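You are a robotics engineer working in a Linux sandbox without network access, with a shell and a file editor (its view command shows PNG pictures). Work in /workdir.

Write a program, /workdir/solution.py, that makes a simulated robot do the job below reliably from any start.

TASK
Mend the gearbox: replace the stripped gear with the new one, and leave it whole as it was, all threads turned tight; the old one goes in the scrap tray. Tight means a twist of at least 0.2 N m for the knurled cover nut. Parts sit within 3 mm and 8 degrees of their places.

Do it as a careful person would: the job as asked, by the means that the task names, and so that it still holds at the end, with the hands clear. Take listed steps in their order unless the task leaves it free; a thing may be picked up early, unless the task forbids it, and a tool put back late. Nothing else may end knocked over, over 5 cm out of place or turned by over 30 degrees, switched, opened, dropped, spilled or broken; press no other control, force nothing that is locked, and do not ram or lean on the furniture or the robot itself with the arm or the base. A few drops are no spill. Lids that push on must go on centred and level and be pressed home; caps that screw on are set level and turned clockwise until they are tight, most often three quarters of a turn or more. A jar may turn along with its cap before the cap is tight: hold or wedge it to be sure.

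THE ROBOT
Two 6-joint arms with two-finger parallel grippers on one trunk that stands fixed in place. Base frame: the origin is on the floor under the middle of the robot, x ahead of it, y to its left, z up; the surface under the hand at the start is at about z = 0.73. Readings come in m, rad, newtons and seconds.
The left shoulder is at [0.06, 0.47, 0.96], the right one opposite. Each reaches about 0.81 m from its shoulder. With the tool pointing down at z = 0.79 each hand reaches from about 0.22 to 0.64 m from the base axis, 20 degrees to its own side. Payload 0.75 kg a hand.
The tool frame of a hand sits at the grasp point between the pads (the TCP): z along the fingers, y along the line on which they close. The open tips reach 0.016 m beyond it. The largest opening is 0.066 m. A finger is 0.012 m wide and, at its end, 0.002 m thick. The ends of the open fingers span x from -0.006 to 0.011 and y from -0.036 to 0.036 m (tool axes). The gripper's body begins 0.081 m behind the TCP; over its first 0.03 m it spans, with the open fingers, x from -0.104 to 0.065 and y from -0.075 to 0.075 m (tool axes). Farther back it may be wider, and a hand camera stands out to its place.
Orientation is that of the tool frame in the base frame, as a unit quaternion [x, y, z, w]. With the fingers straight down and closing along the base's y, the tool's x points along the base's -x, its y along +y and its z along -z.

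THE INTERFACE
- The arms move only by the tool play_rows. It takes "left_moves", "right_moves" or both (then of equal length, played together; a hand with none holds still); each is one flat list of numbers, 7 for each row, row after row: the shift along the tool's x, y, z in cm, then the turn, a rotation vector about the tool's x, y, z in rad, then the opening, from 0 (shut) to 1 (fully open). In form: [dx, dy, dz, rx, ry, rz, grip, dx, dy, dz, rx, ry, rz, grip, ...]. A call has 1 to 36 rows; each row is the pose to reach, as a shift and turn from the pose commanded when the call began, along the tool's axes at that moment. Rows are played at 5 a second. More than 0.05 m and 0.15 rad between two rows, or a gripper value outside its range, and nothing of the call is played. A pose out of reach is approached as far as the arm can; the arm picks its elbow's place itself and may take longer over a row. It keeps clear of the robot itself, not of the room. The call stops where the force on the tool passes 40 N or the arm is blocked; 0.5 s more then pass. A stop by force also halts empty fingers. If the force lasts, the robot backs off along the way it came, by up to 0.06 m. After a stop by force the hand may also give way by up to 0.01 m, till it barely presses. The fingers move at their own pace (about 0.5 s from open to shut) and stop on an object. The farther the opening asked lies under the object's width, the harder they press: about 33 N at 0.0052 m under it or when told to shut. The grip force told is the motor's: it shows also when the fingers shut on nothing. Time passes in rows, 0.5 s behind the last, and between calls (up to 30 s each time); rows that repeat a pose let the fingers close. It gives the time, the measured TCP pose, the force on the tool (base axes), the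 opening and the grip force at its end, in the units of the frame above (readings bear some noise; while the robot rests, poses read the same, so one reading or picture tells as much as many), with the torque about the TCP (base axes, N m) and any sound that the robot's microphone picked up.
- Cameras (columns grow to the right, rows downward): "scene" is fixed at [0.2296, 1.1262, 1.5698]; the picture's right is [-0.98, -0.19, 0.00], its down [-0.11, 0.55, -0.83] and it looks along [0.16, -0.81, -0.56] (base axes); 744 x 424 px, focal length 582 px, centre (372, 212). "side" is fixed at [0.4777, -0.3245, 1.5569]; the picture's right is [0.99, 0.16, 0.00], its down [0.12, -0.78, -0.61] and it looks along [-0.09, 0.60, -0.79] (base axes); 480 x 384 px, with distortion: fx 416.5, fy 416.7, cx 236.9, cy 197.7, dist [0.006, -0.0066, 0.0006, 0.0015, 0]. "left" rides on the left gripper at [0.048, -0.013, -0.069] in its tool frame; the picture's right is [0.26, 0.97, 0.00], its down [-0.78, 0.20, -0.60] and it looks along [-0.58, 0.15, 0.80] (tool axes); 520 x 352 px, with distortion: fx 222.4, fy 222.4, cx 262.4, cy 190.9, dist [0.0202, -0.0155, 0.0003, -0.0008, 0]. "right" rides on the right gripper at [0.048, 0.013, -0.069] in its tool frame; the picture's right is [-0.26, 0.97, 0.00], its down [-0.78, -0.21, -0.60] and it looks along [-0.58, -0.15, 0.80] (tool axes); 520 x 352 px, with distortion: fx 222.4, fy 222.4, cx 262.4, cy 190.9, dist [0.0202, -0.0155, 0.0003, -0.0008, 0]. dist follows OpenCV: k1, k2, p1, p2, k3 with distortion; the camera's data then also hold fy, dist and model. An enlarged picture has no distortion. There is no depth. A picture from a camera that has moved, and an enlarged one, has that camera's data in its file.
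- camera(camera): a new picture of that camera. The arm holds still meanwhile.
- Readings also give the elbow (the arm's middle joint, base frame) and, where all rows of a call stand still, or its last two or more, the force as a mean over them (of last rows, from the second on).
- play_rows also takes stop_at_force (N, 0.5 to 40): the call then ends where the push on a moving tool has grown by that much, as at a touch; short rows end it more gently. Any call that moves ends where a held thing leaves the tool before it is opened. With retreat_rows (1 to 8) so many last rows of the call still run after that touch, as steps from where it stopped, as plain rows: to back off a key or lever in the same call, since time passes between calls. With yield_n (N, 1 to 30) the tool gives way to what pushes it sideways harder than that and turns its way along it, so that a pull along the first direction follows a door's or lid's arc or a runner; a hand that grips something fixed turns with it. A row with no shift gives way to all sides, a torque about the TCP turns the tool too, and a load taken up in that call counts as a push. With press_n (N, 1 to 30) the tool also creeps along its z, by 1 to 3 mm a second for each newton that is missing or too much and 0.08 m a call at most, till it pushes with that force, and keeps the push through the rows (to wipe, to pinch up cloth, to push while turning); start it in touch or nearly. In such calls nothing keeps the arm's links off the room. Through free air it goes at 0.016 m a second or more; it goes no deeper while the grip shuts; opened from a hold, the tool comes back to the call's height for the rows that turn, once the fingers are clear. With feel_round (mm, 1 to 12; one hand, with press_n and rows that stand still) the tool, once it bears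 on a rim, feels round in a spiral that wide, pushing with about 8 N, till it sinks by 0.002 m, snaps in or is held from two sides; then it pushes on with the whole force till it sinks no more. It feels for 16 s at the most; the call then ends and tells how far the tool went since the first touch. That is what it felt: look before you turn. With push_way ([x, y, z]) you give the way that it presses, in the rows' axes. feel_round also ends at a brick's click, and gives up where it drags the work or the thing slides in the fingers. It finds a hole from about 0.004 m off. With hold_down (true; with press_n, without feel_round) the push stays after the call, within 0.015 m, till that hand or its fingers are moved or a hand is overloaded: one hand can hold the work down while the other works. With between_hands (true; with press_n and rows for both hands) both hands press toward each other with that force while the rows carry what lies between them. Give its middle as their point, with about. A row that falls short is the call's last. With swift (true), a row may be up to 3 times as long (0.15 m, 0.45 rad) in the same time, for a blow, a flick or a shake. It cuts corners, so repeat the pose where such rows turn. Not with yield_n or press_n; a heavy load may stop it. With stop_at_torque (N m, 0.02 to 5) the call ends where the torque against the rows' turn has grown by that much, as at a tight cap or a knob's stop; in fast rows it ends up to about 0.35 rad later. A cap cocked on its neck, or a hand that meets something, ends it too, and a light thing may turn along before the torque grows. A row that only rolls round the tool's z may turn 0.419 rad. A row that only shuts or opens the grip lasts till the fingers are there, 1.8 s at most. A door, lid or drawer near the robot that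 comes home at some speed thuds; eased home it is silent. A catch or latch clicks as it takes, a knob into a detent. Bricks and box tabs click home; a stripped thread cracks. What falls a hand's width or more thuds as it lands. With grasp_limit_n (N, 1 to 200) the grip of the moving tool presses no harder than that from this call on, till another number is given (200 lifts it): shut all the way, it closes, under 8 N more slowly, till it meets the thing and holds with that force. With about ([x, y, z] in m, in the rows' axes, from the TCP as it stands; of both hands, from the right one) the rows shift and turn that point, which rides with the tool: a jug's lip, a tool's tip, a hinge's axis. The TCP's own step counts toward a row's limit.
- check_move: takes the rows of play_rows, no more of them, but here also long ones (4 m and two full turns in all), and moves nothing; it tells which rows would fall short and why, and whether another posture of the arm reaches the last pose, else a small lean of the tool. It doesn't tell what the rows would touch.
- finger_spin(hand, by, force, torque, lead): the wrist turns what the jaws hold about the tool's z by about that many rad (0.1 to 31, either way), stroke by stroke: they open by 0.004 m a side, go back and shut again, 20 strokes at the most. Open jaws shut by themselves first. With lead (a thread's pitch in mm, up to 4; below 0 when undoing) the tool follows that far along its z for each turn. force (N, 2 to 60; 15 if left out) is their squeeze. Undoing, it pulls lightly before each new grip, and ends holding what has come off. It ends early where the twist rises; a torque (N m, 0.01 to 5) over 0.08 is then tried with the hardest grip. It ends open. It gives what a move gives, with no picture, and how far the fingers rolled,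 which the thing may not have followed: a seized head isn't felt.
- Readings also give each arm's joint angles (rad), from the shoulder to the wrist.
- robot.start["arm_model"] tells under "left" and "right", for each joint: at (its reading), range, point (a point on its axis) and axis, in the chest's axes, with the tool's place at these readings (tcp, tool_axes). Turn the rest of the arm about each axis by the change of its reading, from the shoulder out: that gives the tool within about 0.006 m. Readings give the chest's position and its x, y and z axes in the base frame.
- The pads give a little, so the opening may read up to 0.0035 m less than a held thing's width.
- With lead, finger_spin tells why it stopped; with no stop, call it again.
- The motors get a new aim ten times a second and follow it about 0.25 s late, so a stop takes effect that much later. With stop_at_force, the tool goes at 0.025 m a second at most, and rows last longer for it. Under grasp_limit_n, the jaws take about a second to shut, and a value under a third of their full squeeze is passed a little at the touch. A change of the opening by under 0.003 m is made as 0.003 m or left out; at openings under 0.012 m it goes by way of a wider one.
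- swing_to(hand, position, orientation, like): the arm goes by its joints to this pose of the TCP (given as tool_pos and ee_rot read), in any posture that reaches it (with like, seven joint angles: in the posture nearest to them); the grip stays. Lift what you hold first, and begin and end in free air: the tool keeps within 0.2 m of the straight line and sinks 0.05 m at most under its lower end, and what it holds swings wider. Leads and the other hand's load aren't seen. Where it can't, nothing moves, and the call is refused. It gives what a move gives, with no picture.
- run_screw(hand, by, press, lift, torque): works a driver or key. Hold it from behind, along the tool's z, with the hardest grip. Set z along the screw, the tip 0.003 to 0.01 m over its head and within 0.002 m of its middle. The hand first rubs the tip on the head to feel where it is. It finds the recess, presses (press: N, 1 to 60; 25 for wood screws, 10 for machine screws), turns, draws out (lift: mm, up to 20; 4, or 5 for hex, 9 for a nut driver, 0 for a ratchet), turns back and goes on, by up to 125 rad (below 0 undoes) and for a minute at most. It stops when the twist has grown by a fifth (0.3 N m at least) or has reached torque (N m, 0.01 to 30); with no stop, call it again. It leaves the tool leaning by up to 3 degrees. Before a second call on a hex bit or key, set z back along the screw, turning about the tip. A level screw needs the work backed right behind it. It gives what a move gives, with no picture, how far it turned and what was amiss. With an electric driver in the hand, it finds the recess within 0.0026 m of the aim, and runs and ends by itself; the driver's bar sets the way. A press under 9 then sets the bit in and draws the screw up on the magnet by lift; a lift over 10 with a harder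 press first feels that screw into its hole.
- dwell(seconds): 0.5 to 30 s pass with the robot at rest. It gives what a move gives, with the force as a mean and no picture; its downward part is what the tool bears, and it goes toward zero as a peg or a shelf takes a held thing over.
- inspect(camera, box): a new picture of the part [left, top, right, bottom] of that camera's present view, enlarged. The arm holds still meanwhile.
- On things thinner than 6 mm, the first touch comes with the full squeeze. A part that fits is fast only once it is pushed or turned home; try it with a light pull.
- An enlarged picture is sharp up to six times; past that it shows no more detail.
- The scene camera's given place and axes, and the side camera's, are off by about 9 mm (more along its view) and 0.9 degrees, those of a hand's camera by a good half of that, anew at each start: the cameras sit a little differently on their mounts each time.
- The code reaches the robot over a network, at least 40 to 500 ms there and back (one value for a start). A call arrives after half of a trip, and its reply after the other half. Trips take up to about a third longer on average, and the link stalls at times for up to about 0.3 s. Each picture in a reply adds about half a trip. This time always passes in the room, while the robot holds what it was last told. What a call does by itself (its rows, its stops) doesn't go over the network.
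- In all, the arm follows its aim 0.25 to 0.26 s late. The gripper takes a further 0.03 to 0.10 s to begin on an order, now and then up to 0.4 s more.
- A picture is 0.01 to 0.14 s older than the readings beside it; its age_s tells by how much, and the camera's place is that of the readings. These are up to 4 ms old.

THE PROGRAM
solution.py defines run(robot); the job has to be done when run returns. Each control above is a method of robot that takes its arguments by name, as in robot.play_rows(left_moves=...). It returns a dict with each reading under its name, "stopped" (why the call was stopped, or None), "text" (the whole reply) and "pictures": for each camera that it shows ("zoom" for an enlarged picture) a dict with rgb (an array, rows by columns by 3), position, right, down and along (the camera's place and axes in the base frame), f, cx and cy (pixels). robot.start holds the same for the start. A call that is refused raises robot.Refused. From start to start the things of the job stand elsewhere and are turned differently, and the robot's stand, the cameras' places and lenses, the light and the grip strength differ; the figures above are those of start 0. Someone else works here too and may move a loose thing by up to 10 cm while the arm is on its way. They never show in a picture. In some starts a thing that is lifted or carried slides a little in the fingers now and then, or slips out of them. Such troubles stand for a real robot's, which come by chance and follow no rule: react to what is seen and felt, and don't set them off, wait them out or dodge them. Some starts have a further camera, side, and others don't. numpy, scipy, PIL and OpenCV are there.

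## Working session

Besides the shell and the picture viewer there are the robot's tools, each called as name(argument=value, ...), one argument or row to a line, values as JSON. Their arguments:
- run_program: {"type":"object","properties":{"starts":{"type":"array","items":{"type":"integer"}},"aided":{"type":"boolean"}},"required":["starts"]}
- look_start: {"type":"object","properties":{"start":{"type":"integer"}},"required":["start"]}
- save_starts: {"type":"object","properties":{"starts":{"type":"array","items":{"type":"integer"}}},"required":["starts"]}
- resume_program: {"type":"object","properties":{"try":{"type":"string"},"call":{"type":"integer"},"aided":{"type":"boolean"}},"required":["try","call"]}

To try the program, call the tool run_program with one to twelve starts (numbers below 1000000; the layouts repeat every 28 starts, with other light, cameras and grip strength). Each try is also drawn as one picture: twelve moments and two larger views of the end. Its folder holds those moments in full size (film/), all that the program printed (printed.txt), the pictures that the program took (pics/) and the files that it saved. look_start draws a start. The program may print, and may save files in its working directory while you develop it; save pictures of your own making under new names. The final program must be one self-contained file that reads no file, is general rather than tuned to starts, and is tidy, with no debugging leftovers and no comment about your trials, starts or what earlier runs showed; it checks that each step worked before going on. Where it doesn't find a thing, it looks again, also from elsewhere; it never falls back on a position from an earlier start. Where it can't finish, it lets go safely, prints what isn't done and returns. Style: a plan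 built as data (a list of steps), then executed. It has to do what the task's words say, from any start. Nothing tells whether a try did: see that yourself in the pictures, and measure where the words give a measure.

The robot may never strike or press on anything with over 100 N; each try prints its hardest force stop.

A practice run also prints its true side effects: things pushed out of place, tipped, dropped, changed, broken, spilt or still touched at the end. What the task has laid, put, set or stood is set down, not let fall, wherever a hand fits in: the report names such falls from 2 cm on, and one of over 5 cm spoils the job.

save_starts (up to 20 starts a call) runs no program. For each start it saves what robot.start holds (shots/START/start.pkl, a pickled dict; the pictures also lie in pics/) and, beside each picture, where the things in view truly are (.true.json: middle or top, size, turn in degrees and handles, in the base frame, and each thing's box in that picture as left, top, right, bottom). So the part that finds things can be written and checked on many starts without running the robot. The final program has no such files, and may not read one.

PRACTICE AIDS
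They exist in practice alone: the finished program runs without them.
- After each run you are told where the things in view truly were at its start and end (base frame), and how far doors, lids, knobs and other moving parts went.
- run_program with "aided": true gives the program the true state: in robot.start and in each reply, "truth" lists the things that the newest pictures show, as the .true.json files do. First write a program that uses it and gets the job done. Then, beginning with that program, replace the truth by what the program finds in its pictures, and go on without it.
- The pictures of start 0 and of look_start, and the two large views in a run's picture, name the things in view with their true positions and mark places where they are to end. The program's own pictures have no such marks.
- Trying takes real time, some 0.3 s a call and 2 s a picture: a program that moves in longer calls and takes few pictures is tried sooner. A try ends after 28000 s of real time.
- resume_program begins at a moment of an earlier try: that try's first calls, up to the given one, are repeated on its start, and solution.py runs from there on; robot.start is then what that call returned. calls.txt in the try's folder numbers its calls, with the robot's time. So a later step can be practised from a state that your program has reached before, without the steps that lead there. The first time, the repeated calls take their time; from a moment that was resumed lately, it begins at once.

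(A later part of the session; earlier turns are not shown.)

```bash
cd /workdir && cat src/g_bench.py
```

```text
# ---------------------------------------------------------------- knowing where things are

ON_HOUSING = ('seat', 'shaft')
WORK_MIDDLE, WORK_REACH = (0.40, 0.05), 0.45
ROUGHLY = 0.035
TRUNK_FRONT, NEAREST = 0.17, 0.29


class Bench:
    """The hands and the things on the board: where they are, and how to get about between them."""

    def __init__(self, robot):
        self.hands = [Hand(robot, side) for side in ('left', 'right')]
        self.parts = {part.name: part for part in gearbox_parts()}
        self.board = Thing('board', (640, 320, 0), -2, (TAN_RIM, FAINTLY_DARK))
        self.behind = Thing('things behind the board', (900, 200, 300))
        self.tray = Thing('scrap tray', (85, 110, 22), 12, (RED,), tray_shape(), silhouette=True, enough=0.6)
        self.housing = Thing('housing', (152, 70, 87), 36, (CONTRAST,), enough=0.47)
        self.pinion = Thing('motor pinion', (27, 27, 26), shape=motor_pinion_shape())
        self.missing, self.unknown = set(), []

    @property
    def holder(self):
        return next((hand for hand in self.hands if hand.load), None)

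    def obstacles(self, but=()):
        things = [self.housing, self.tray, self.behind, *self.unknown]
        things += [part for part in self.parts.values() if part.place == 'board']
        return [thing for thing in things if thing.pose is not None and thing not in but]

    def on_shaft(self, part, height, yaw=0.0):
        return self.housing.pose @ flat(part.shaft * MM, 0, height * MM, yaw)

    def height(self, T):
        return (T[2, 3] - BOARD_Z) / MM

    def travel(self, hand, goal):
        """Take the hand to goal, up and over what stands between, once the other one is out of its way."""
        for other in self.hands:
            if other is not hand and aside(other.tool, other.home) > 0.04:
                self.cross(other, other.home)
        self.cross(hand, goal)

    def cross(self, hand, goal):
        start, load = hand.tool, hand.load
        points = apply(load.grip, load.shape.points) if load else np.array([(0, y, 0.017) for y in (-0.04, 0.04)])
        hang = max(-(points @ T[2, :3]).min() + 0.03 * (np.pi - tilt(T)) for T in (start, goal))
        width = max(np.linalg.norm(points[:, :2], axis=1).max(), 0.06) + 0.015
        track = np.linspace(start[:3, 3], goal[:3, 3], 30) * (1, 1, 0) + BOARD_Z * UP
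        tops = [thing.size[2] for thing in self.obstacles([self.behind]) if thing.distance(track).min() < width]
        level = BOARD_Z + (max(tops + [10]) + 13) * MM + hang
        if aside(start, goal) > 5 * MM or apart(start, goal)[1] > 0.15:
            if start[2, 3] < level - 4 * MM:
                hand.go(flat(z=level - start[2, 3]) @ start, 0.015, free=False)
            if goal[2, 3] < level - 4 * MM:
                hand.go(flat(z=level - goal[2, 3]) @ goal, 0.03)
        hand.go(goal, 0.03)

    def see(self, hand, thing, reach, guess=None, turns=None):
        """Look for a thing within reach (m) of where it was, or of guess, and note where it is now."""
        mounted = [part for part in self.parts.values() if part.place in ON_HOUSING]
        self.housing.shape = housing_shape(tuple(part.slot for part in mounted))
        T = hand.look(thing, levelled(thing.pose if guess is None else guess), reach, turns)
        if T is None:
            return False
        if thing is self.housing and thing.pose is not None:
            T = T @ flat(yaw=np.pi * (abs(wrap(heading(T) - heading(thing.pose))) > np.pi / 2))
            for part in mounted:
                part.pose = T @ inv(thing.pose) @ part.pose
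        thing.pose = T
        return True

    def expect(self, hand, thing, reach=ROUGHLY):
        """As see, for a thing that has to be there."""
        if not self.see(hand, thing, reach):
            self.missing.add(thing)
            raise Trouble(f'the {thing.name} is not where it was')

    def overhead(self, hand, x, y, height, yaw):
        """A pose of the hand over this point; close to the trunk, it stays farther out and looks back."""
        back = np.clip(NEAREST - x, 0, 0.1)
        return hand.within_reach(pose(turn([0, 4 * back, 0]) @ down(yaw), (max(x, NEAREST), y, BOARD_Z + height)))

    def look_closer(self, thing):
        """Look at a thing from near by with the nearer hand, and give that hand."""
        hand = min(self.hands, key=lambda hand: np.linalg.norm(thing.pose[:3, 3] - hand.pivots[1]))
        way = thing.pose[:3, 3] - hand.pivots[1]
        hand.jaws(OPEN)
        self.travel(hand, self.overhead(hand, *thing.pose[:2, 3], 0.16, np.arctan2(way[1], way[0])))
        self.expect(hand, thing)
        return hand

    def vantages(self, hand):
        """Poses from which the hand sees its side of the board."""
        return [pose(turn([0, -pitch, 0]) @ down(0), (0.27, y * hand.outward, 1.01))
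                for y in (0.15, 0.01, 0.33) for pitch in (0.1, 0.45)]

    def stations(self):
        """The hands and poses to search from, beginning over the place where a missing thing was."""
        last = next((thing.pose[:2, 3] for thing in self.missing if thing.pose is not None), None)
        side = 1 if last is None else last[1]
        hands = [self.holder] if self.holder else sorted(self.hands, key=lambda hand: -hand.outward * side)
        if last is not None:
            yield hands[0], self.overhead(hands[0], last[0] - 0.09, last[1], 0.25, 0)
        yield from ((hand, T) for k in (0, 2, 4) for hand in hands for T in self.vantages(hand)[k:k + 2])

    def search(self):
        """Look over the board from one place after another till nothing is missing."""
        for hand, vantage in self.stations():
            if not hand.load:
                hand.jaws(OPEN)
            self.travel(hand, vantage)
            view = hand.view()
            for thing in self.obstacles([self.behind, self.tray, *self.unknown, *self.missing]):
                view.block(apply(thing.pose, np.vstack([thing.shape.points, thing.shape.points * (1, 1, 0)])))
            DBG('wide', hand, view, None, flat(), 0)
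            for thing in sorted(self.missing, key=lambda thing: -thing.size[0]):
                view.eye = hand.eye
                if self.recognise(hand, view, thing):
                    self.missing.remove(thing)
            if not self.missing:
                return
        raise Trouble('not found: ' + ', '.join(thing.name for thing in self.missing))

    def is_free(self, T):
        """Whether a missing thing can stand at T: near the board, and not within another one."""
        foot = np.r_[T[:2, 3], BOARD_Z]
        near = self.board.pose is None or self.board.distance(foot) < 0.06
        return near and all(other.distance(foot) > 0 for other in self.obstacles(self.missing))

    def recognise(self, hand, view, thing):
        """Try the likeliest places of a thing in a wide view, each with a closer look."""
        guesses, turns, last = thing.spot([view], WORK_MIDDLE, WORK_REACH), None, thing.pose
        if last is not None:
            guesses.sort(key=lambda guess: 0.5 * aside(guess[0], last) - guess[1])
        if thing is self.housing:
            nut, turns = self.parts['nut'], np.arange(0, np.pi, 5 * DEG)
            if nut.place in ON_HOUSING:
                guesses = nut.spot([view], WORK_MIDDLE, WORK_REACH, NUT_HOME)[:3] + guesses[:2]
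        guesses = [flat(*T[:2, 3], BOARD_Z, heading(T)) for T, score in guesses if score > thing.faint and self.is_free(T)]
        if not any(self.see(hand, thing, 0.025, guess, turns) and self.is_free(thing.pose) for guess in guesses[:4]):
            thing.pose = last
            return False
        if thing is self.housing and self.parts['cover'].pose is None:
            view.eye = hand.eye
            self.note_gearbox(view)
        if isinstance(thing, Part):
            thing.place = 'board'
        return True

    def note_gearbox(self, view):
        """Tell the housing's ends apart by the blue output gear, and note where its parts are."""
        def blueness(T):
            ring = np.c_[circle(16, (SHAFT_X, 0)), np.full(48, 55)] * MM
            return np.median(np.log(view.sample(view.rgb, view.project(apply(T, ring))[None])[0] + 20.0) @ BLUE.colour)

        self.housing.pose = max((self.housing.pose @ flat(yaw=a) for a in (0, np.pi)), key=blueness)
        for part in self.parts.values():
            if part.place == 'seat':
                part.pose = self.on_shaft(part, NUT_HOME if part.slot == 'nut' else part.seat)

    def square_up(self):
        """Correct the nearer hand's heading, so that the housing is in the same place from near and from afar."""
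        hand = self.look_closer(self.housing)
        near = self.housing.pose
        self.travel(hand, min(self.vantages(hand)[::2], key=lambda T: abs(aside(T, near) - 0.2)))
        if self.see(hand, self.housing, ROUGHLY):
            seen, true = ((T - hand.tool)[:2, 3] @ (1, 1j) for T in (self.housing.pose, near))
            hand.lean = turn([0, 0, np.angle(true / seen)]) @ hand.lean
        return hand

    def find_board(self):
        """Find the outline of the board, on which the housing, the tray and the new gear stand."""
        hand, views = self.square_up(), []
        for vantage in self.vantages(hand):
            self.travel(hand, vantage)
            self.see(hand, self.housing, ROUGHLY)
            views.append(hand.view())
            DBG('board', hand, views[-1], None, flat(), 0)
        under = [thing.pose[:3, 3] for thing in self.obstacles([self.behind])]
        T, score = self.board.spot(views, self.housing.pose[:2, 3], 0.16, under=under)[0]
        P('  fit boards', f'q={score:.2f}', show(T))
        if score < 0.1:
            raise Trouble('not found: the board')
        self.board.pose = T @ flat(yaw=np.pi * (T[0, 1] < 0))
        self.behind.pose = self.board.pose @ flat(y=0.33)

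    def over_housing(self, part):
        """Bring the better placed hand over the part's shaft, its camera looking across the housing."""
        above = self.on_shaft(part, 125)[:3, 3]
        tools = np.array([pose(down(heading(self.housing.pose) + a), above) for a in (np.pi / 2, -np.pi / 2)])
        hand = max(self.hands, key=lambda hand: hand.slack(tools)[0][0])
        hand.jaws(OPEN)
        self.travel(hand, tools[np.abs(hand.slack(tools)[1]).argmin()])
        return hand

    def find_on_shaft(self, hand, part):
        """With the hand over the housing: whether the part is on its shaft, and if so, how far down."""
        self.expect(hand, self.housing)
        yaw = heading(inv(self.housing.pose) @ part.pose)
        heights = (NUT_HOME, 75, part.seat) if part.slot == 'nut' else (part.seat, part.gates[-1])
        T = hand.sight(part, [self.on_shaft(part, height, yaw) for height in heights], 3 * MM, 2 * MM, 0.03)
        if T is None or aside(T, self.on_shaft(part, 0)) > 3 * MM:
            part.place = None
            return False
        part.pose, part.place = T, 'seat' if self.height(T) < part.seat + 2.5 else 'shaft'
        return True

    def find_dropped(self, part):
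        """Whether a part that got lost over its shaft or over the tray lies there."""
        if aside(part.pose, self.on_shaft(part, 0)) < 0.05:
            return self.find_on_shaft(self.over_housing(part), part)
        if aside(part.pose, self.tray.pose) < 0.07 and all(other.place != 'tray' for other in self.parts.values()):
            hand, last = self.look_closer(self.tray), part.pose
            if self.see(hand, part, ROUGHLY, raised(self.tray.pose, TRAY_FLOOR)) and aside(part.pose, self.tray.pose) < 0.045:
                part.place = 'tray'
                return True
            part.pose = last
        return False
```

```bash
cd /workdir && cat src/e_arm.py
```

```text
# ---------------------------------------------------------------- the arms

JOINTS = [0, 1, 3, 4, 5, 6]
OPEN = 66
HARDEST = 200
SAG_PER_REACH = np.array([0, 50, 28, 0, 0, 0]) * 1e-3
PLAY_PER_REACH = np.array([0, 25, 0, 0, 0, 0]) * 1e-3


class Arm:
    """Moves one arm by its readings, allowing for the sag and the friction of its joints."""

    def __init__(self, robot, side):
        self.robot, self.side = robot, side
        self.outward = 1 if side == 'left' else -1
        self.mirror = np.array([self.outward, 1, 1, self.outward, 1, self.outward])
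        model, chest = robot.start['arm_model'][side], np.array(robot.start['chest position'])
        self.zero, self.limits = np.array(model['at'])[JOINTS] * self.mirror, np.array(model['range'])[JOINTS]
        self.pivots = np.array(model['point'])[JOINTS] + chest
        self.axes = np.array(model['axis'])[JOINTS] * self.mirror[:, None]
        self.axes /= np.linalg.norm(self.axes, axis=1)[:, None]
        self.rest = pose(Rotation.from_matrix(np.array(model['tool_axes']).T).as_matrix(), model['tcp'] + chest)
        self.stretch = np.linalg.norm(np.diff(self.pivots[[1, 2, 4]], axis=0), axis=1).sum()
        self.length = np.linalg.norm(self.rest[:3, 3] - self.pivots[4])
        self.sag, self.play = np.zeros(6), np.array([2, 2.5, 5, 1.5, 2.5, 2]) * 1e-3
        self.variance = np.tile(np.diag([5e-3, 1e-3]) ** 2, (6, 1, 1))
        self.opening = 1.0
        self.note(robot.start)
        self.aim = self.aim_for(self.q)

    def forward(self, q):
        """The tool's pose at these joint angles, and its Jacobian."""
        T, axes, pivots = np.eye(4), [], []
        for axis, pivot, angle in zip(self.axes, self.pivots, q - self.zero):
            axes.append(T[:3, :3] @ axis)
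            pivots.append(apply(T, pivot))
            R = turn(axis * angle)
            T = T @ pose(R, pivot - R @ pivot)
        T = T @ self.rest
        return T, np.c_[np.cross(axes, T[:3, 3] - pivots), axes].T

    def solve(self, goal, q):
        """The joint angles nearest to q that reach goal, or None."""
        q = np.array(q)
        for _ in range(40):
            T, J = self.forward(q)
            miss = np.r_[goal[:3, 3] - T[:3, 3], turn_vector(goal[:3, :3] @ T[:3, :3].T)]
            if np.abs(miss).max() < 1e-6:
                return q
            step = np.linalg.solve(J.T @ J + 1e-7 * np.eye(6), J.T @ miss)
            q += step * min(1, 0.4 / np.abs(step).max())
        return None

    def posture(self, goal):
        """Joint angles for goal with the elbow up and clear of the joints' limits, or None."""
        wrist = goal[:3, 3] - self.length * goal[:3, 2] - self.pivots[1]
        waist, span = -np.arctan2(wrist[1], wrist[0]), np.linalg.norm(wrist)
        if span > self.stretch - 1.5 * MM:
            return None
        bend = np.arccos(span / self.stretch)
        shoulder, elbow = np.arccos(wrist[2] / span) - bend - 0.2, 2 * bend + 0.2
        q = self.solve(goal, [waist, shoulder, elbow, 0, np.pi - shoulder - elbow, wrap(waist + heading(goal) + np.pi)])
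        if q is None:
            return None
        q[5] = wrap(q[5])
        inside = (q > self.limits[:, 0] + 0.08).all() and (q < self.limits[:, 1] - 0.08).all()
        return q if inside and q[4] > 0.25 else None

    def lag(self, q, way=0):
        """How far each joint stays behind its aim when it comes to q from this way (1, -1, or 0 at rest)."""
        levers = self.forward(q)[1][2]
        return self.sag + SAG_PER_REACH * levers + way * (self.play + PLAY_PER_REACH * np.abs(levers))

    def aim_for(self, q, way=0):
        return self.forward(q + self.lag(q, way))[0]

    def note(self, reply):
        q = np.array(reply[self.side + '_joint angles'])[JOINTS] * self.mirror
        T, J = self.forward(q)
        self.q = q + np.linalg.pinv(J[:3]) @ (reply[self.side + '_tool_pos'] - T[:3, 3])
        self.read = self.forward(self.q)[0]
        self.gap, self.push = reply[self.side + '_grip_width'] / MM, reply[self.side + '_force'][2]

    def send(self, aims, **options):
        """Play these poses as rows. The only stop that is no trouble is one at a torque asked for."""
        for first in range(0, len(aims), 36):
            rows = []
            for T in aims[first:first + 36]:
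                step = inv(self.aim) @ T
                rows += [*100 * step[:3, 3], *turn_vector(step[:3, :3]), self.opening]
            try:
                reply = self.robot.play_rows(**{self.side + '_moves': [float(x) for x in rows]}, **options)
            except self.robot.Refused as refusal:
                raise Trouble(f'a move was refused: {refusal}')
            self.aim = T
            self.note(reply)
            if reply['stopped'] or any('out of reach' in key for key in reply):
                self.aim = self.read
                self.variance[:, 0, 0] += 8e-3 ** 2
                if 'torque' not in (reply['stopped'] or ''):
                    raise Trouble(f"the {self.side} hand stopped: {reply['stopped'] or 'out of reach'}")
                break
        return reply

    def learn(self, goal, way, travel):
        """Update each joint's sag and play from how far it stayed behind its goal."""
        for j, miss in enumerate(goal - self.q):
            self.variance[j] += np.diag([5e-4 + 0.01 * min(travel, 0.2), 1e-4]) ** 2
            if way[j]:
                h = np.array([1, way[j]])
                gain = self.variance[j] @ h / (h @ self.variance[j] @ h + 2.5e-3 ** 2)
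                self.sag[j] += gain[0] * miss
                self.play[j] = max(0, self.play[j] + gain[1] * miss)
                self.variance[j] -= np.outer(gain, h @ self.variance[j])

    def follow(self, path, free):
        """Go through these joint angles; free tells that nothing is touched on the way."""
        start, stuck, way, aims = self.q, self.q, np.zeros(6), []
        for q in path:
            moves = np.abs(q - stuck) > 3e-4
            way, stuck = np.where(moves, np.sign(q - stuck), way), np.where(moves, q, stuck)
            if not aims:
                aims.append(self.aim_for(start, 0.8 * way))
            aims.append(self.aim_for(q, way))
        self.send(aims + [aims[-1], aims[-1], self.aim_for(path[-1])])
        if free:
            self.learn(path[-1], way, np.abs(self.q - start).max())

    def glide(self, goal, step, free):
        """Go to goal in a straight line, by step (m) a row at most."""
        end = self.posture(goal)
        if end is None:
            raise Trouble(f'the {self.side} hand cannot reach {np.round(goal[:3, 3], 3)}')
        swing = max(apart(self.read, goal)[1], np.abs(end - self.q).max())
        count = int(np.ceil(max(2, 1.5 * apart(self.read, goal)[0] / step, 1.5 * swing / 0.11)))
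        path = []
        for t in np.arange(1, count + 1) / count:
            t = t * t * (3 - 2 * t)
            q = self.q + t * (end - self.q)
            on_line = self.solve(pose(self.forward(q)[0][:3, :3], (1 - t) * self.read[:3, 3] + t * goal[:3, 3]), q)
            path.append(q if on_line is None else on_line)
        self.follow(path, free)

    def roll_to(self, angle):
        """Turn the last joint alone."""
        count = int(np.ceil(abs(angle - self.q[5]) / 0.41))
        turns = np.linspace(0, self.q[5] - angle, count + 1)
        self.send([self.aim @ flat(yaw=a) for a in [*turns[1:], turns[-1]]])

    def jaws(self, gap, force=HARDEST):
        if gap == 0 or self.opening != gap / OPEN:
            self.opening = gap / OPEN
            self.send([self.aim], grasp_limit_n=force)


class Hand(Arm):
    """An arm with its camera, which shows how far the fingers truly are from where they are read."""

    def __init__(self, robot, side):
        self.load = None
        super().__init__(robot, side)
        self.home = pose(down(0), (0.28, 0.42 * self.outward, 1.05))
        self.lens = robot.start['pictures'][side]
        self.mount = inv(self.read) @ camera_pose(self.lens)
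        self.lean, self.rise, self.flange = np.eye(3), 0.0, np.eye(4)
        self.levelled_at = None

    @property
    def tool(self):
        return pose(self.lean @ self.read[:3, :3], self.read[:3, 3] + self.rise * UP) @ self.flange

    @property
    def eye(self):
        return self.tool @ self.mount

    def as_read(self, T):
        T = T @ inv(self.flange)
        return pose(self.lean.T @ T[:3, :3], T[:3, 3] - self.rise * UP)

    def note(self, reply):
        super().note(reply)
        if self.load:
            self.load.pose = self.tool @ self.load.grip

    def slack(self, tools):
        """For many poses at once: how far the arm stays short of its full stretch, its roll, and its wrist's bend."""
        wrists = tools[:, :3, 3] - self.length * tools[:, :3, 2] @ self.lean - self.pivots[1]
        rolls = np.arctan2(-tools[:, 0, 1], tools[:, 1, 1]) - np.arctan2(wrists[:, 1], wrists[:, 0])
        spans, outward = np.linalg.norm(wrists, axis=1), wrists[:, :2] / np.linalg.norm(wrists[:, :2], axis=1)[:, None]
        forearms = np.arccos(wrists[:, 2] / spans) + np.arccos(np.minimum(spans / self.stretch, 1))
        bends = np.pi - forearms - np.arcsin((tools[:, :2, 2] * outward).sum(1))
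        return self.stretch - spans, wrap(rolls), bends

    def within_reach(self, T):
        """T, drawn toward the shoulder as far as is needed to reach it well."""
        inward = (self.pivots[1] - T[:3, 3]) * (1, 1, 0)
        poses = np.array([flat(*inward * share) @ T for share in np.arange(0, 0.5, 0.01)])
        return poses[np.argmax(self.slack(poses)[0] > 6 * MM)]

    def go(self, T, step=0.04, free=True):
        self.glide(self.as_read(T), step, free)
        if self.load and self.gap < self.load.width - 5:
            raise Trouble(f'the {self.load.name} slipped out of the fingers')

    def carry(self, T, step=0.01, free=True):
        """Bring the load to T; tells by how much (mm) it stayed higher."""
        self.go(T @ inv(self.load.grip), step, free)
        return (self.load.pose[2, 3] - T[2, 3]) / MM

    def settle(self, T, free=True):
        """Go to T again and again till the tool comes to rest near enough to it."""
        for within in np.linspace(0.7, 1.3, 8) * MM:
            if aside(T, self.tool) < within and apart(T, self.tool)[0] < 2 * within and apart(T, self.tool)[1] < DEG:
                return
            self.go(T, 0.005, free)

    def along(self, tools):
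        """The joint angles that lead through these poses, each near the one before."""
        path = [self.q]
        for T in tools:
            path.append(self.solve(self.as_read(T), path[-1]))
            if path[-1] is None:
                raise Trouble(f'the {self.side} hand cannot reach {np.round(T[:3, 3], 3)}')
        return path[1:]

    def circle(self, T, radius):
        """Spiral out from T to this radius, and come back."""
        t = np.arange(1, 33) / 32
        shifts = radius * np.minimum(np.minimum(t / 0.6, 1), 8 * (1 - t)) * np.exp(6j * np.pi * t)
        self.follow(self.along(flat(shift.real, shift.imag) @ T for shift in shifts), free=False)

    def twist(self, centre, start, angle, pace, bear=2.5, **options):
        """From start, screw clockwise round the upright through centre, aiming lower by bear (mm) to keep it pressed."""
        count = int(np.ceil(abs(angle) / pace))
        path = self.along(centre @ flat(z=-(a / (2 * np.pi) * PITCH + bear) * MM, yaw=-a) @ inv(centre) @ start
                          for a in np.arange(1, count + 1) * angle / count)
        return self.send([self.aim_for(q) for q in path + path[-1:] * (count < 36)], **options)

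    def picture(self, points, eye):
        """The part of the camera's view that holds these points, enlarged; all of it for no points."""
        size = np.array(self.lens['rgb'].shape[1::-1])
        low, high = 0 * size, size
        if points is not None:
            local = apply(inv(eye), points)
            pixels = (self.lens['cx'], self.lens['cy']) + self.lens['f'] * local[:, :2] / np.maximum(local[:, 2:], 0.01)
            low, high = np.clip(pixels.min(0), 0, size), np.clip(pixels.max(0), 0, size)
        half = size / 2 * np.clip(((high - low) / size).max(), 0.2, 1)
        middle = np.clip((low + high) / 2, half, size - half)
        box = [int(round(x)) for x in (*middle - half, *middle + half)]
        return View(self.robot.inspect(camera=self.side, box=box)['pictures']['zoom'], eye)

    def calibrate(self):
        """Find the camera's true place on the gripper from the fingers in its picture."""
        shape, mount = finger_shape(self.gap), self.mount
        towards = mount[:3, 3] / np.linalg.norm(mount[:3, 3])
        for span, reach, depths in ((0.07, 0.025, range(-21, 22, 3)), (0.046, 0.002, (0, -2, 2))):
            view = self.picture([(0, y, 0.012) for y in (-span, span)], mount)
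            guesses = [flat(*towards * d * MM) for d in sorted(depths, key=abs)]
            T, quality = view.locate(shape, guesses, reach, (0.01, 0.01, 0.01, 0.01), keep=8)
            DBG('fingers', self, view, shape, T, quality)
            mount = inv(T) @ mount
        if quality < 0.65:
            raise Trouble(f'the {self.side} camera does not show its fingers clearly')
        self.mount = mount

    def view(self, points=None, margin=0.0, of_load=False):
        """A view of these points, less what the fingers and their load hide."""
        if points is not None:
            points = np.vstack([points + (x, y, 0) for x in (-margin, margin) for y in (-margin, margin)])
        view = self.picture(points, self.eye)
        for side in (-1, 1):
            for hull in FINGER_HULLS:
                view.block(apply(self.tool, (np.array(hull) + (0, self.gap / 2, 0)) * (MM, side * MM, MM)))
        if self.load and not of_load:
            edges = apply(self.load.pose, self.load.shape.points)
            for piece in edges[:, None] if self.load.clear else [edges]:
                view.block(piece)
        return view

    def sight(self, thing, guesses, reach, rise, lean, turns=None, margin=0.0):
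        """Fit a thing within reach (m) of one of the guesses; it may be off by rise in height and by lean in tilt."""
        view = self.view(apply(guesses[0], thing.shape.points), reach + 3 * MM, thing is self.load)
        if thing.silhouette:
            view.trace_only(thing.cues[0].colour)
        starts = [guess @ flat(yaw=a) for guess in guesses for a in (thing.turns if turns is None else turns)]
        doubt = (reach, rise, lean, 0.1)
        T, quality = view.locate(thing.shape, starts, reach, doubt, keep=5 + len(guesses))
        for shift in thing.lookalikes if reach > 0.02 else ():
            other, merit = view.refine(thing.shape, T @ flat(shift * MM), doubt)
            if merit > quality + 0.04:
                T, quality = other, merit
        DBG(thing.name, self, view, thing.shape, T, quality)
        return T if quality > thing.enough + margin else None

    def look(self, thing, guess, reach, turns=None):
        """Find a level thing of known height; what it shows of tilt and height is the arm's own error."""
        drift = 1 if self.levelled_at is None else np.dot(apart(self.read, self.levelled_at), (1, 0.04))
        T = self.sight(thing, [guess], reach, min(8, 0.5 + 20 * drift) * MM, min(0.06, 0.003 + 0.08 * drift), turns)
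        if T is None or abs(T[2, 3] - guess[2, 3]) > 20 * MM or tilt(T) > 9 * DEG:
            return None
        if thing.silhouette:
            return flat(*T[:2, 3], guess[2, 3], heading(T))
        seen = inv(self.tool) @ T
        self.lean = turn(np.cross(T[:3, 2], UP)) @ self.lean
        self.rise += (guess - self.tool @ seen)[2, 3]
        self.levelled_at = self.read
        if self.load:
            self.load.pose = self.tool @ self.load.grip
        return levelled(self.tool @ seen)

    def check_load(self):
        """Measure how the load sits in the fingers."""
        part = self.load
        slid = [self.tool @ pose(turn([0, pitch * DEG, 0]), PAD + shift * MM * UP) @ flat(*-PAD) @ part.grip
                for shift in (0, -4, 4) for pitch in (0, -10, 10, -20, 20)]
        for guesses, reach, margin in ((slid[:1], 3 * MM, 0.15), (slid, 7 * MM, -0.05)):
            T = self.sight(part, guesses, reach, 2 * MM, 0.06, margin=margin)
            if T is not None:
                part.pose, part.grip = T, inv(self.tool) @ T
                return
        raise Trouble(f'the {part.name} is not in the fingers as it should be')

    def true_up(self, sightings):
        """Fit how the fingers sit on the roll axis to views of one level thing at several rolls."""
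        def errors(x):
            return pose(turn([*x[:2], 0]), [*x[2:4], 0]), turn([*x[4:], 0]) @ self.lean

        def spread(x):
            flange, lean = errors(x)
            seen = np.array([pose(lean @ read[:3, :3], read[:3, 3]) @ flange @ T for read, T in sightings])
            tops = seen[:, :3, 3] + 0.08 * seen[:, :3, 2]
            return np.r_[(tops - tops.mean(0)).ravel() / 3e-4, seen[:, :2, 2].ravel() / 3e-3,
                         x[:2] / 0.03, x[2:4] / 4e-3]

        self.flange, self.lean = errors(least_squares(spread, np.zeros(6)).x)
```

```bash
cd /workdir && cat src/h_route.py src/i_job.py
```

```text
# ---------------------------------------------------------------- choosing hands, grasps and resting places

RELAY_COST = 4.0
GRIPPER_RIM = np.array([(65, 0, -100), (30, 80, -100), (30, -80, -100), (-25, 80, -100), (-25, -80, -100)]) * MM


class Planner(Bench):
    """Weighs the ways to bring a part to a place: with one hand, or by way of a free spot on the board."""

    def goal(self, part, place):
        return raised(self.tray.pose, TRAY_FLOOR) if place == 'tray' else self.on_shaft(part, part.seat)

    def strain(self, hand, part, place, poses, grasps):
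        """How awkward it is to hold the part at each pose, in each of its spins, with each grasp."""
        tools = poses[:, None, None] @ part.spins[:, None] @ grasps
        shape, tools = tools.shape[:3], tools.reshape(-1, 4, 4)
        lifted = tools.copy()
        lifted[:, 2, 3] = BOARD_Z + 0.14
        (low, roll, bend), (high, _, _) = hand.slack(tools), hand.slack(lifted)
        slack, cost = np.minimum(low, high), np.full(len(tools), np.inf)
        ahead = (tools[:, 0, :3] @ GRIPPER_RIM.T).min(1) + tools[:, 0, 3] - TRUNK_FRONT
        k = np.nonzero((slack > 0.010) & (np.abs(roll) < 2.6) & (bend > 0.4) & (ahead > -0.005))[0]
        tools, half = tools[k], part.width / 2 + 6
        hull = np.array([(x, side * y, z) for side in (-1, 1) for x, y, z in (
            (3, half + 2, 16), (12, half + 16, -16), (-12, half + 16, -16), (27, half + 36, -48), (-25, half + 33, -48),
            (70, 35, -55), (65, 75, -81), (-20, 75, -81), (-104, 75, -81), (-104, 25, -81))]) * MM
        points = hull @ tools[:, :3, :3].transpose(0, 2, 1) + tools[:, None, :3, 3]
        around = self.obstacles([part, self.housing if place in ON_HOUSING else self.tray if place == 'tray' else None])
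        room = np.min([thing.distance(points).min(1) for thing in around], 0)
        slant = np.arccos(np.clip(-tools[:, 2, 2], -1, 1)) / (10 * DEG)
        cramp = 30 * np.maximum(0.06 - slack[k], 0) + 2 * np.maximum(0.7 - bend[k], 0) + 0.02 / (room + 1e-3)
        cost[k] = slant + 0.15 * np.abs(roll[k]) + cramp + 200 * np.maximum(0.02 - ahead[k], 0)
        if place in ON_HOUSING:
            cost[k] += 2 * slant + part.round * np.abs(tools[:, :3, 0] @ self.housing.pose[:3, 0])
        return cost.reshape(shape)

    def spots(self, part):
        """The poses in which the part can rest on the board, and how cramped each is."""
        radius = part.size[1] / 2 * MM
        span = (part.size[0] - part.size[1]) / 2 * MM
        poses = np.array([self.board.pose @ flat(x, y, 0, yaw) for x in np.arange(-0.28, 0.281, 0.02)
                          for y in np.arange(-0.12, 0.101, 0.02) for yaw in np.arange(1 if part.round else 6) * np.pi / 6])
        points = poses[:, None, :3, 3] + np.linspace(-span, span, 5)[:, None] * poses[:, None, :3, 0]
        local = apply(inv(self.board.pose), points)[..., :2]
        inside = (np.array(self.board.size[:2]) * MM / 2 - np.abs(local)).min((1, 2))
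        room = np.min([thing.distance(points).min(1) - 0.015 * (thing is self.housing)
                       for thing in self.obstacles([part])] + [inside], 0) - radius
        room[poses[:, 0, 3] < NEAREST] = 0
        way = np.linalg.norm(poses[:, :2, 3] - part.pose[:2, 3], axis=1)
        costs = 100 * np.maximum(0.04 - room, 0) + 2 * way + 12 * np.maximum(local[..., 1].max(1) - 0.04, 0)
        return poses[room > 0.012], costs[room > 0.012]

    def onward(self, hand, part, place, grasps):
        """For each grasp of this hand: the cost of getting the part to place, and where to put it down first."""
        def least(hand, place, poses, grasps):
            return self.strain(hand, part, place, poses, grasps).min(1)

        direct = np.full(len(grasps), np.inf)
        if place != 'board':
            goal = self.goal(part, place)[None]
            direct = least(hand, place, goal, grasps)[0]
        spots, costs = self.spots(part)
        if not len(spots):
            return direct, [None] * len(grasps)
        if place == 'board':
            costs = costs + 5 * np.maximum(0.15 - np.abs(spots[:, 1, 3]), 0)
        else:
            costs = costs + RELAY_COST + np.min([(least(other, 'board', spots, part.grasps)
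                                                  + least(other, place, goal, part.grasps)).min(1) for other in self.hands], 0)
        costs = costs[:, None] + least(hand, 'board', spots, grasps)
        stops = [spots[k] if cost < alone else None for k, cost, alone in zip(costs.argmin(0), costs.min(0), direct)]
        return np.minimum(direct, costs.min(0)), stops

    def best_grasp(self, part, place):
        """The hand that is to take the part to place, and its tool's pose in the part's frame."""
        choices = []
        for hand in self.hands:
            taking = self.strain(hand, part, part.place, part.pose[None], part.grasps)[0]
            if np.isfinite(taking).any():
                costs = taking + self.onward(hand, part, place, part.grasps)[0]
                spin, k = np.unravel_index(costs.argmin(), costs.shape)
                choices.append((costs[spin, k], hand, part.spins[spin] @ part.grasps[k]))
        cost, hand, grasp = min(choices, key=lambda choice: choice[0], default=(np.inf, None, None))
        if not np.isfinite(cost):
            raise Trouble(f'no hand can bring the {part.name} to its place')
        return hand, grasp

    def best_stop(self, hand, place):
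        """Where the hand is to put its load on its way to place: the kind of place, and the load's pose."""
        part = hand.load
        grasp = inv(part.grip)[None]
        (cost,), (stop,) = self.onward(hand, part, place, grasp)
        if not np.isfinite(cost):
            if place == 'board':
                raise Trouble(f'there is no room for the {part.name}')
            return self.best_stop(hand, 'board')
        place, T = (place, self.goal(part, place)) if stop is None else ('board', stop)
        return place, T @ part.spins[self.strain(hand, part, place, T[None], grasp).argmin()]


# ---------------------------------------------------------------- the work

STROKE = 5.1
TIGHT_NM = 0.30


class Job(Planner):
    """The steps of the job. Each one checks its own result, and can be begun again after trouble."""

    def get_ready(self, side):
        hand = next(hand for hand in self.hands if hand.side == side)
        hand.jaws(OPEN)
        try:
            hand.calibrate()
        except Trouble:
            hand.go(hand.home @ flat(yaw=hand.q[5] / 2 + 0.5))
            raise

    def survey(self):
        self.missing |= {thing for thing in (self.housing, self.tray, self.parts['new gear']) if thing.pose is None}
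        if self.missing:
            self.search()
        self.find_board()
        for thing in (self.parts['new gear'], self.tray):
            self.look_closer(thing)

    def bring(self, name, place):
        part = self.parts[name]
        for _ in range(4):
            if part.place == place:
                return
            if part.place != 'hand':
                self.pick(part, *self.best_grasp(part, place))
            hand = self.holder
            stop, T = self.best_stop(hand, place)
            if stop == 'seat':
                self.mount(hand, T)
            else:
                self.set_down(hand, stop, T)
        if part.place != place:
            raise Trouble(f'the {name} does not get to its place')

    # ------------------------------------------------ taking and putting

    def pick(self, part, hand, grasp):
        mounted = part.place in ON_HOUSING
        R = (part.pose @ grasp)[:3, :3]

        def grasp_now():
            T = part.pose @ grasp
            return part.pose @ flat(yaw=heading(pose(R @ T[:3, :3].T))) @ grasp if part.round else T

        hand.jaws(OPEN)
        self.travel(hand, raised(grasp_now(), 48))
        self.expect(hand, self.housing if mounted else part)
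        self.travel(hand, raised(grasp_now(), 48))
        hand.jaws(part.width + 11)
        hand.go(raised(grasp_now(), 13), 0.02)
        self.expect(hand, part, 4 * MM)
        T = grasp_now()
        hand.settle(raised(T, 7))
        hand.settle(T, free=False)
        if hand.tool[2, 3] > T[2, 3] + 3 * MM:
            raise Trouble(f'something keeps the fingers from the {part.name}')
        self.close_on(hand, part, part.squeeze)
        self.lift(hand, part, part.gates[0] + 6 - self.height(part.pose) if mounted else 20)

    def close_on(self, hand, part, force):
        hand.jaws(0, force)
        if not part.width - 4 < hand.gap < part.width + 2:
            raise Trouble(f'the fingers did not get the {part.name}')

    def lift(self, hand, part, rise):
        """Lift what the fingers have closed on, by rise (mm)."""
        start = part.pose
        hand.load, part.place, part.grip = part, 'hand', inv(hand.tool) @ part.pose
        for height in np.linspace(0, rise, int(np.ceil(rise / 15)) + 1)[1:]:
            if hand.carry(raised(start, height), 0.006, free=False) < -12:
                self.let_go(hand, None)
                raise Trouble(f'the {part.name} does not come off')
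        hand.check_load()

    def let_go(self, hand, place):
        part = hand.load
        hand.go(hand.tool, free=False)
        hand.load, part.place = None, place
        hand.jaws(part.width + 11)
        hand.go(raised(hand.tool, 40), 0.012, free=False)
        hand.jaws(OPEN)

    def set_down(self, hand, place, T):
        part = hand.load
        if place == 'tray':
            self.travel(hand, hand.within_reach(raised(T, 70) @ inv(part.grip) @ flat(-0.02, 0.03 * hand.outward)))
            self.expect(hand, self.tray)
            T = flat(*self.goal(part, place)[:3, 3], heading(T))
        self.travel(hand, raised(T, 36 if place == 'tray' else 20) @ inv(part.grip))
        hand.check_load()
        for height in (10, 3, -1, -4, -7, -10):
            if hand.carry(raised(T, height), 0.005, free=height > 5) > (9 if height > 5 else 4) or hand.push > 3:
                break
        if not -7.5 * MM < part.pose[2, 3] - T[2, 3] < 12 * MM:
            if place == 'board':
                self.unknown.append(Thing('something', (70, 70, 30), pose=T))
            raise Trouble(f'the {part.name} finds no rest at the height of the {place}')
        self.let_go(hand, place)
        part.pose = flat(*part.pose[:2, 3], T[2, 3], heading(part.pose))
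        self.expect(hand, part, 8 * MM)

    def mesh(self, hand, part):
        """The turn on its shaft at which a gear's teeth fall between those of its neighbour."""
        neighbour, offset = (self.pinion, 0) if part.slot == 'middle' else (self.parts['new gear'], 7.5 * DEG)
        guess = self.housing.pose @ flat((part.shaft - SHAFT_X) * MM, 0, 37 * MM)
        T = hand.sight(neighbour, [guess], 1.5 * MM, 0.7 * MM, 0.01)
        neighbour.pose = T if T is not None else guess if neighbour.pose is None else neighbour.pose
        return 7.5 * DEG - (heading(inv(self.housing.pose) @ neighbour.pose) + offset) / 2

    def mount(self, hand, T):
        """Put the load on its shaft, turned about as in T, and lower it to its seat."""
        part, tip = hand.load, hand.load.gates[0]
        yaw = heading(inv(self.housing.pose) @ T)
        over = self.on_shaft(part, MIDDLE_TIP + 18, yaw) @ inv(part.grip)
        self.travel(hand, hand.within_reach(over @ flat(x=0.025 if part.clear else -0.025)))
        self.expect(hand, self.housing)
        if TEETH_TOP in part.gates:
            yaw += wrap(self.mesh(hand, part) - yaw, 15 * DEG)
        for _ in range(4):
            hand.carry(self.on_shaft(part, max(tip + 12, MIDDLE_TIP + 7), yaw))
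            hand.check_load()
            self.expect(hand, self.housing, 2 * MM)
            hand.settle(self.on_shaft(part, tip + 4, yaw) @ inv(part.grip))
            for nudge in (0, 4, -4, 7.5, 2, -2, 6, -6):
                home = self.lower(hand, self.on_shaft(part, 0, yaw + nudge * DEG))
                if home or abs(self.height(part.pose) - TEETH_TOP) > 4:
                    break
                hand.carry(raised(part.pose, 5), free=False)
            if home:
                self.let_go(hand, 'seat')
                if not self.find_on_shaft(hand, part) or part.place != 'seat':
                    raise Trouble(f'the {part.name} is not on its seat')
                return
            hand.carry(levelled(raised(part.pose, tip + 6 - self.height(part.pose))), 0.006, free=False)
        raise Trouble(f'the {part.name} does not go down its shaft')

    def lower(self, hand, foot):
        """Lower the load along the upright through foot; tells whether it got to its seat."""
        part = hand.load
        for gate in (gate for gate in part.gates if gate < self.height(part.pose) + 2):
            while self.height(part.pose) > gate + 8:
                caught = hand.carry(raised(foot, max(gate + 3, self.height(part.pose) - 10)), 0.005, free=False) > 5
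                if caught and not self.get_below(hand, foot, self.height(part.pose) - 1.8, (1.5, 2.5)):
                    return False
            if not self.get_below(hand, foot, gate - 1.8, (0, 0) if gate == TEETH_TOP else (0, 2.5, 3.5)):
                return False
        return self.get_below(hand, foot, part.seat + 1.5, (0, 0, 1.5))

    def get_below(self, hand, foot, height, circles):
        """Press the load down lightly till it is below this height (mm), circling by each radius (mm) in turn."""
        part = hand.load
        for k, radius in enumerate(circles):
            T = raised(foot, height - 2 - k)
            if radius:
                hand.circle(flat(*0.6 * (T - part.pose)[:2, 3]) @ T @ inv(part.grip), radius * MM)
            else:
                hand.carry(T, 0.005, free=False)
            if self.height(part.pose) < height:
                return True
        return False

    # ------------------------------------------------ the nut

    def go_to_nut(self):
        """Bring a hand over the nut, and find where its roll axis truly runs."""
        nut = self.parts['nut']
        hand = self.over_housing(nut)
        self.expect(hand, self.housing)
        hand.go(pose(down(heading(hand.tool) + np.pi), self.on_shaft(nut, 125)[:3, 3]))
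        start, sightings = hand.q[5], []
        for roll in (2, -2, 0):
            hand.roll_to(roll)
            if self.see(hand, self.housing, 5 * MM):
                sightings.append((hand.read, inv(hand.tool) @ self.housing.pose))
        if len(sightings) == 3:
            hand.true_up(sightings)
        hand.roll_to(start)
        if not self.find_on_shaft(hand, nut):
            raise Trouble('the nut is not on its shaft')
        hand.jaws(nut.width + 11)
        hand.go(self.nut_grasp(hand, 0, 12), 0.01)
        return hand

    def nut_grasp(self, hand, along, above=0):
        """The tool's pose that has the nut this far (mm) along the pads."""
        point = raised(self.parts['nut'].pose, 22 + above)[:3, 3]
        return pose(down(heading(hand.tool) + np.pi), point) @ flat(x=-along * MM)

    def wind_back(self, hand, roll):
        """Open the fingers, turn the last joint to roll, and tell how high (mm) the nut stands."""
        nut = self.parts['nut']
        hand.jaws(nut.width + 11)
        hand.roll_to(roll)
        T = hand.sight(nut, [levelled(nut.pose)], 4 * MM, 1 * MM, 0.005)
        if T is None:
            raise Trouble('the nut is not where it was')
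        nut.pose = levelled(T)
        return self.height(T)

    def grip_nut(self, hand, force, along=1.0):
        """Close the fingers on the nut, which centres it between them; gives the tool's pose then."""
        nut = self.parts['nut']
        hand.settle(self.nut_grasp(hand, along))
        self.close_on(hand, nut, force)
        nut.pose = flat(*-(inv(hand.tool) @ nut.pose)[1, 3] * hand.tool[:3, 1]) @ nut.pose
        return hand.tool

    def turn_nut(self, hand, angle, force, pace=0.142, **options):
        start = self.grip_nut(hand, force)
        hand.twist(self.parts['nut'].pose, start, angle, pace, **options)

    def is_off(self, hand):
        """Whether the nut in the fingers stands clear of the thread."""
        nut = self.parts['nut']
        self.expect(hand, self.housing, 4 * MM)
        T = hand.sight(nut, [raised(nut.pose, rise) for rise in (-1, 1, 3, 5)], 4 * MM, 1.5 * MM, 0.05)
        if T is None or self.height(T) < nut.seat + 1.5:
            return False
        nut.pose = T
        return True

    def take_nut(self, hand):
        nut = self.parts['nut']
        self.close_on(hand, nut, nut.squeeze)
        self.lift(hand, nut, 12)

    def unscrew(self):
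        """Undo the nut, and lift it off without letting go of it once it is loose."""
        nut = self.parts['nut']
        if nut.place not in ON_HOUSING:
            return
        hand = self.go_to_nut()
        for stroke in range(16):
            height = self.wind_back(hand, -STROKE / 2)
            self.turn_nut(hand, -STROKE, 8 if stroke else HARDEST)
            if height > nut.seat - 1.8:
                start = hand.tool
                hand.go(raised(start, 5), 0.004, free=False)
                if self.is_off(hand):
                    return self.take_nut(hand)
                hand.go(start, 0.004, free=False)
        raise Trouble('the nut does not come off')

    def tighten(self):
        nut = self.parts['nut']
        self.bring('nut', 'seat')
        hand, heights = self.go_to_nut(), [np.inf] * 4
        for _ in range(14):
            height = self.wind_back(hand, STROKE / 2)
            heights.append(height)
            if height > max(heights[-5] - 0.8, NUT_HOME + 2):
                self.unscrew()
                raise Trouble('the nut does not run down its thread')
            if height > NUT_HOME + 2:
                loose = height > nut.seat - 0.8
                self.turn_nut(hand, STROKE, 8, bear=4.5 if loose else 2.5)
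                if loose and self.is_off(hand):
                    self.take_nut(hand)
                    raise Trouble('the nut did not take the thread')
                continue
            self.turn_nut(hand, STROKE, HARDEST, 0.071, stop_at_torque=0.15)
            if self.pull_tight(hand):
                hand.jaws(nut.width + 11)
                hand.go(raised(hand.tool, 10), 0.012)
                if self.find_on_shaft(self.over_housing(nut), nut) and self.height(nut.pose) < NUT_HOME + 1.5:
                    return
                raise Trouble('the nut is tight before it is down')
        raise Trouble('the nut does not get tight')

    def pull_tight(self, hand):
        """Turn the nut on in small steps; tells whether its twist, less the wrist's friction, got high enough."""
        nut, step = self.parts['nut'], 0.045

        def twists(start, count):
            for k in range(count):
                reply = hand.twist(nut.pose, nut.pose @ flat(yaw=-k * step) @ inv(nut.pose) @ start, step, step)
                yield reply[hand.side + '_ft_torque'][2]

        for along in (3.5, 5):
            self.wind_back(hand, 0.6)
            friction, felt, held = np.mean(list(twists(hand.tool, 4))), [], 0
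            for twist in twists(self.grip_nut(hand, HARDEST, along), 18):
                felt.append(twist - friction)
                held = max(held, sum(felt[-3:]) / 3)
                if held > TIGHT_NM or (len(felt) > 5 and held < 0.08):
                    break
            P('felt', np.round(friction, 2), np.round(felt, 2))
            if not 0.08 < held < TIGHT_NM:
                break
        return held > TIGHT_NM - 0.05

    # ------------------------------------------------ after trouble, and at the end

    def recover(self):
        """Free the fingers of what they do not hold, and find again what is missing."""
        for hand in self.hands:
            if hand.load:
                hand.jaws(0, hand.load.squeeze)
                if hand.gap < hand.load.width - 5:
                    hand.load.place, hand.load = None, None
            if not hand.load and hand.opening == 0:
                hand.jaws(min(OPEN, max(hand.gap + 11, 25)))
                hand.go(raised(hand.tool, 30), 0.012, free=False)
        for part in self.parts.values():
            if part.pose is not None and (part.place is None or part in self.missing):
                self.missing.discard(part)
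                part.place = None
                if self.holder or not self.find_dropped(part):
                    self.missing.add(part)
        if self.missing:
            self.search()

    def withdraw(self):
        if self.holder:
            self.set_down(self.holder, *self.best_stop(self.holder, 'board'))
        for hand in sorted(self.hands, key=lambda hand: hand.tool[2, 3]):
            self.cross(hand, hand.home)
            hand.jaws(OPEN)


PLAN = [
    ('check the left camera', Job.get_ready, 'left'),
    ('check the right camera', Job.get_ready, 'right'),
    ('find the things', Job.survey),
    ('unscrew the nut', Job.unscrew),
    ('lay the nut aside', Job.bring, 'nut', 'board'),
    ('lay the cover aside', Job.bring, 'cover', 'board'),
    ('lay the output gear aside', Job.bring, 'output gear', 'board'),
    ('put the stripped gear in the scrap tray', Job.bring, 'stripped gear', 'tray'),
    ('fit the new gear', Job.bring, 'new gear', 'seat'),
    ('fit the output gear', Job.bring, 'output gear', 'seat'),
    ('fit the cover', Job.bring, 'cover', 'seat'),
    ('fit the nut', Job.bring, 'nut', 'seat'),
    ('turn the nut tight', Job.tighten),
    ('take the hands clear', Job.withdraw),
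]


def attempt(job, step, arguments, tries=8):
    """Do a step, making good what went wrong before each new try; gives the last trouble if all fail."""
    last = None
    for _ in range(tries):
        try:
            if last:
                job.recover()
            step(job, *arguments)
            return None
        except Trouble as trouble:
            last = trouble
            print(f'Trouble: {trouble}')
    return last


def execute(job, first=0):
    for k, (what, step, *arguments) in enumerate(PLAN):
        if k < first: continue
        STEP(job, k, what)
        trouble = attempt(job, step, arguments)
        if trouble:
            print(f'Gave up ({trouble}). Not done: ' + '; '.join(later[0] for later in PLAN[k:-1]))
            job.missing.clear()
            attempt(job, Job.withdraw, (), tries=2)
            return
    print('The gearbox is mended.')
```

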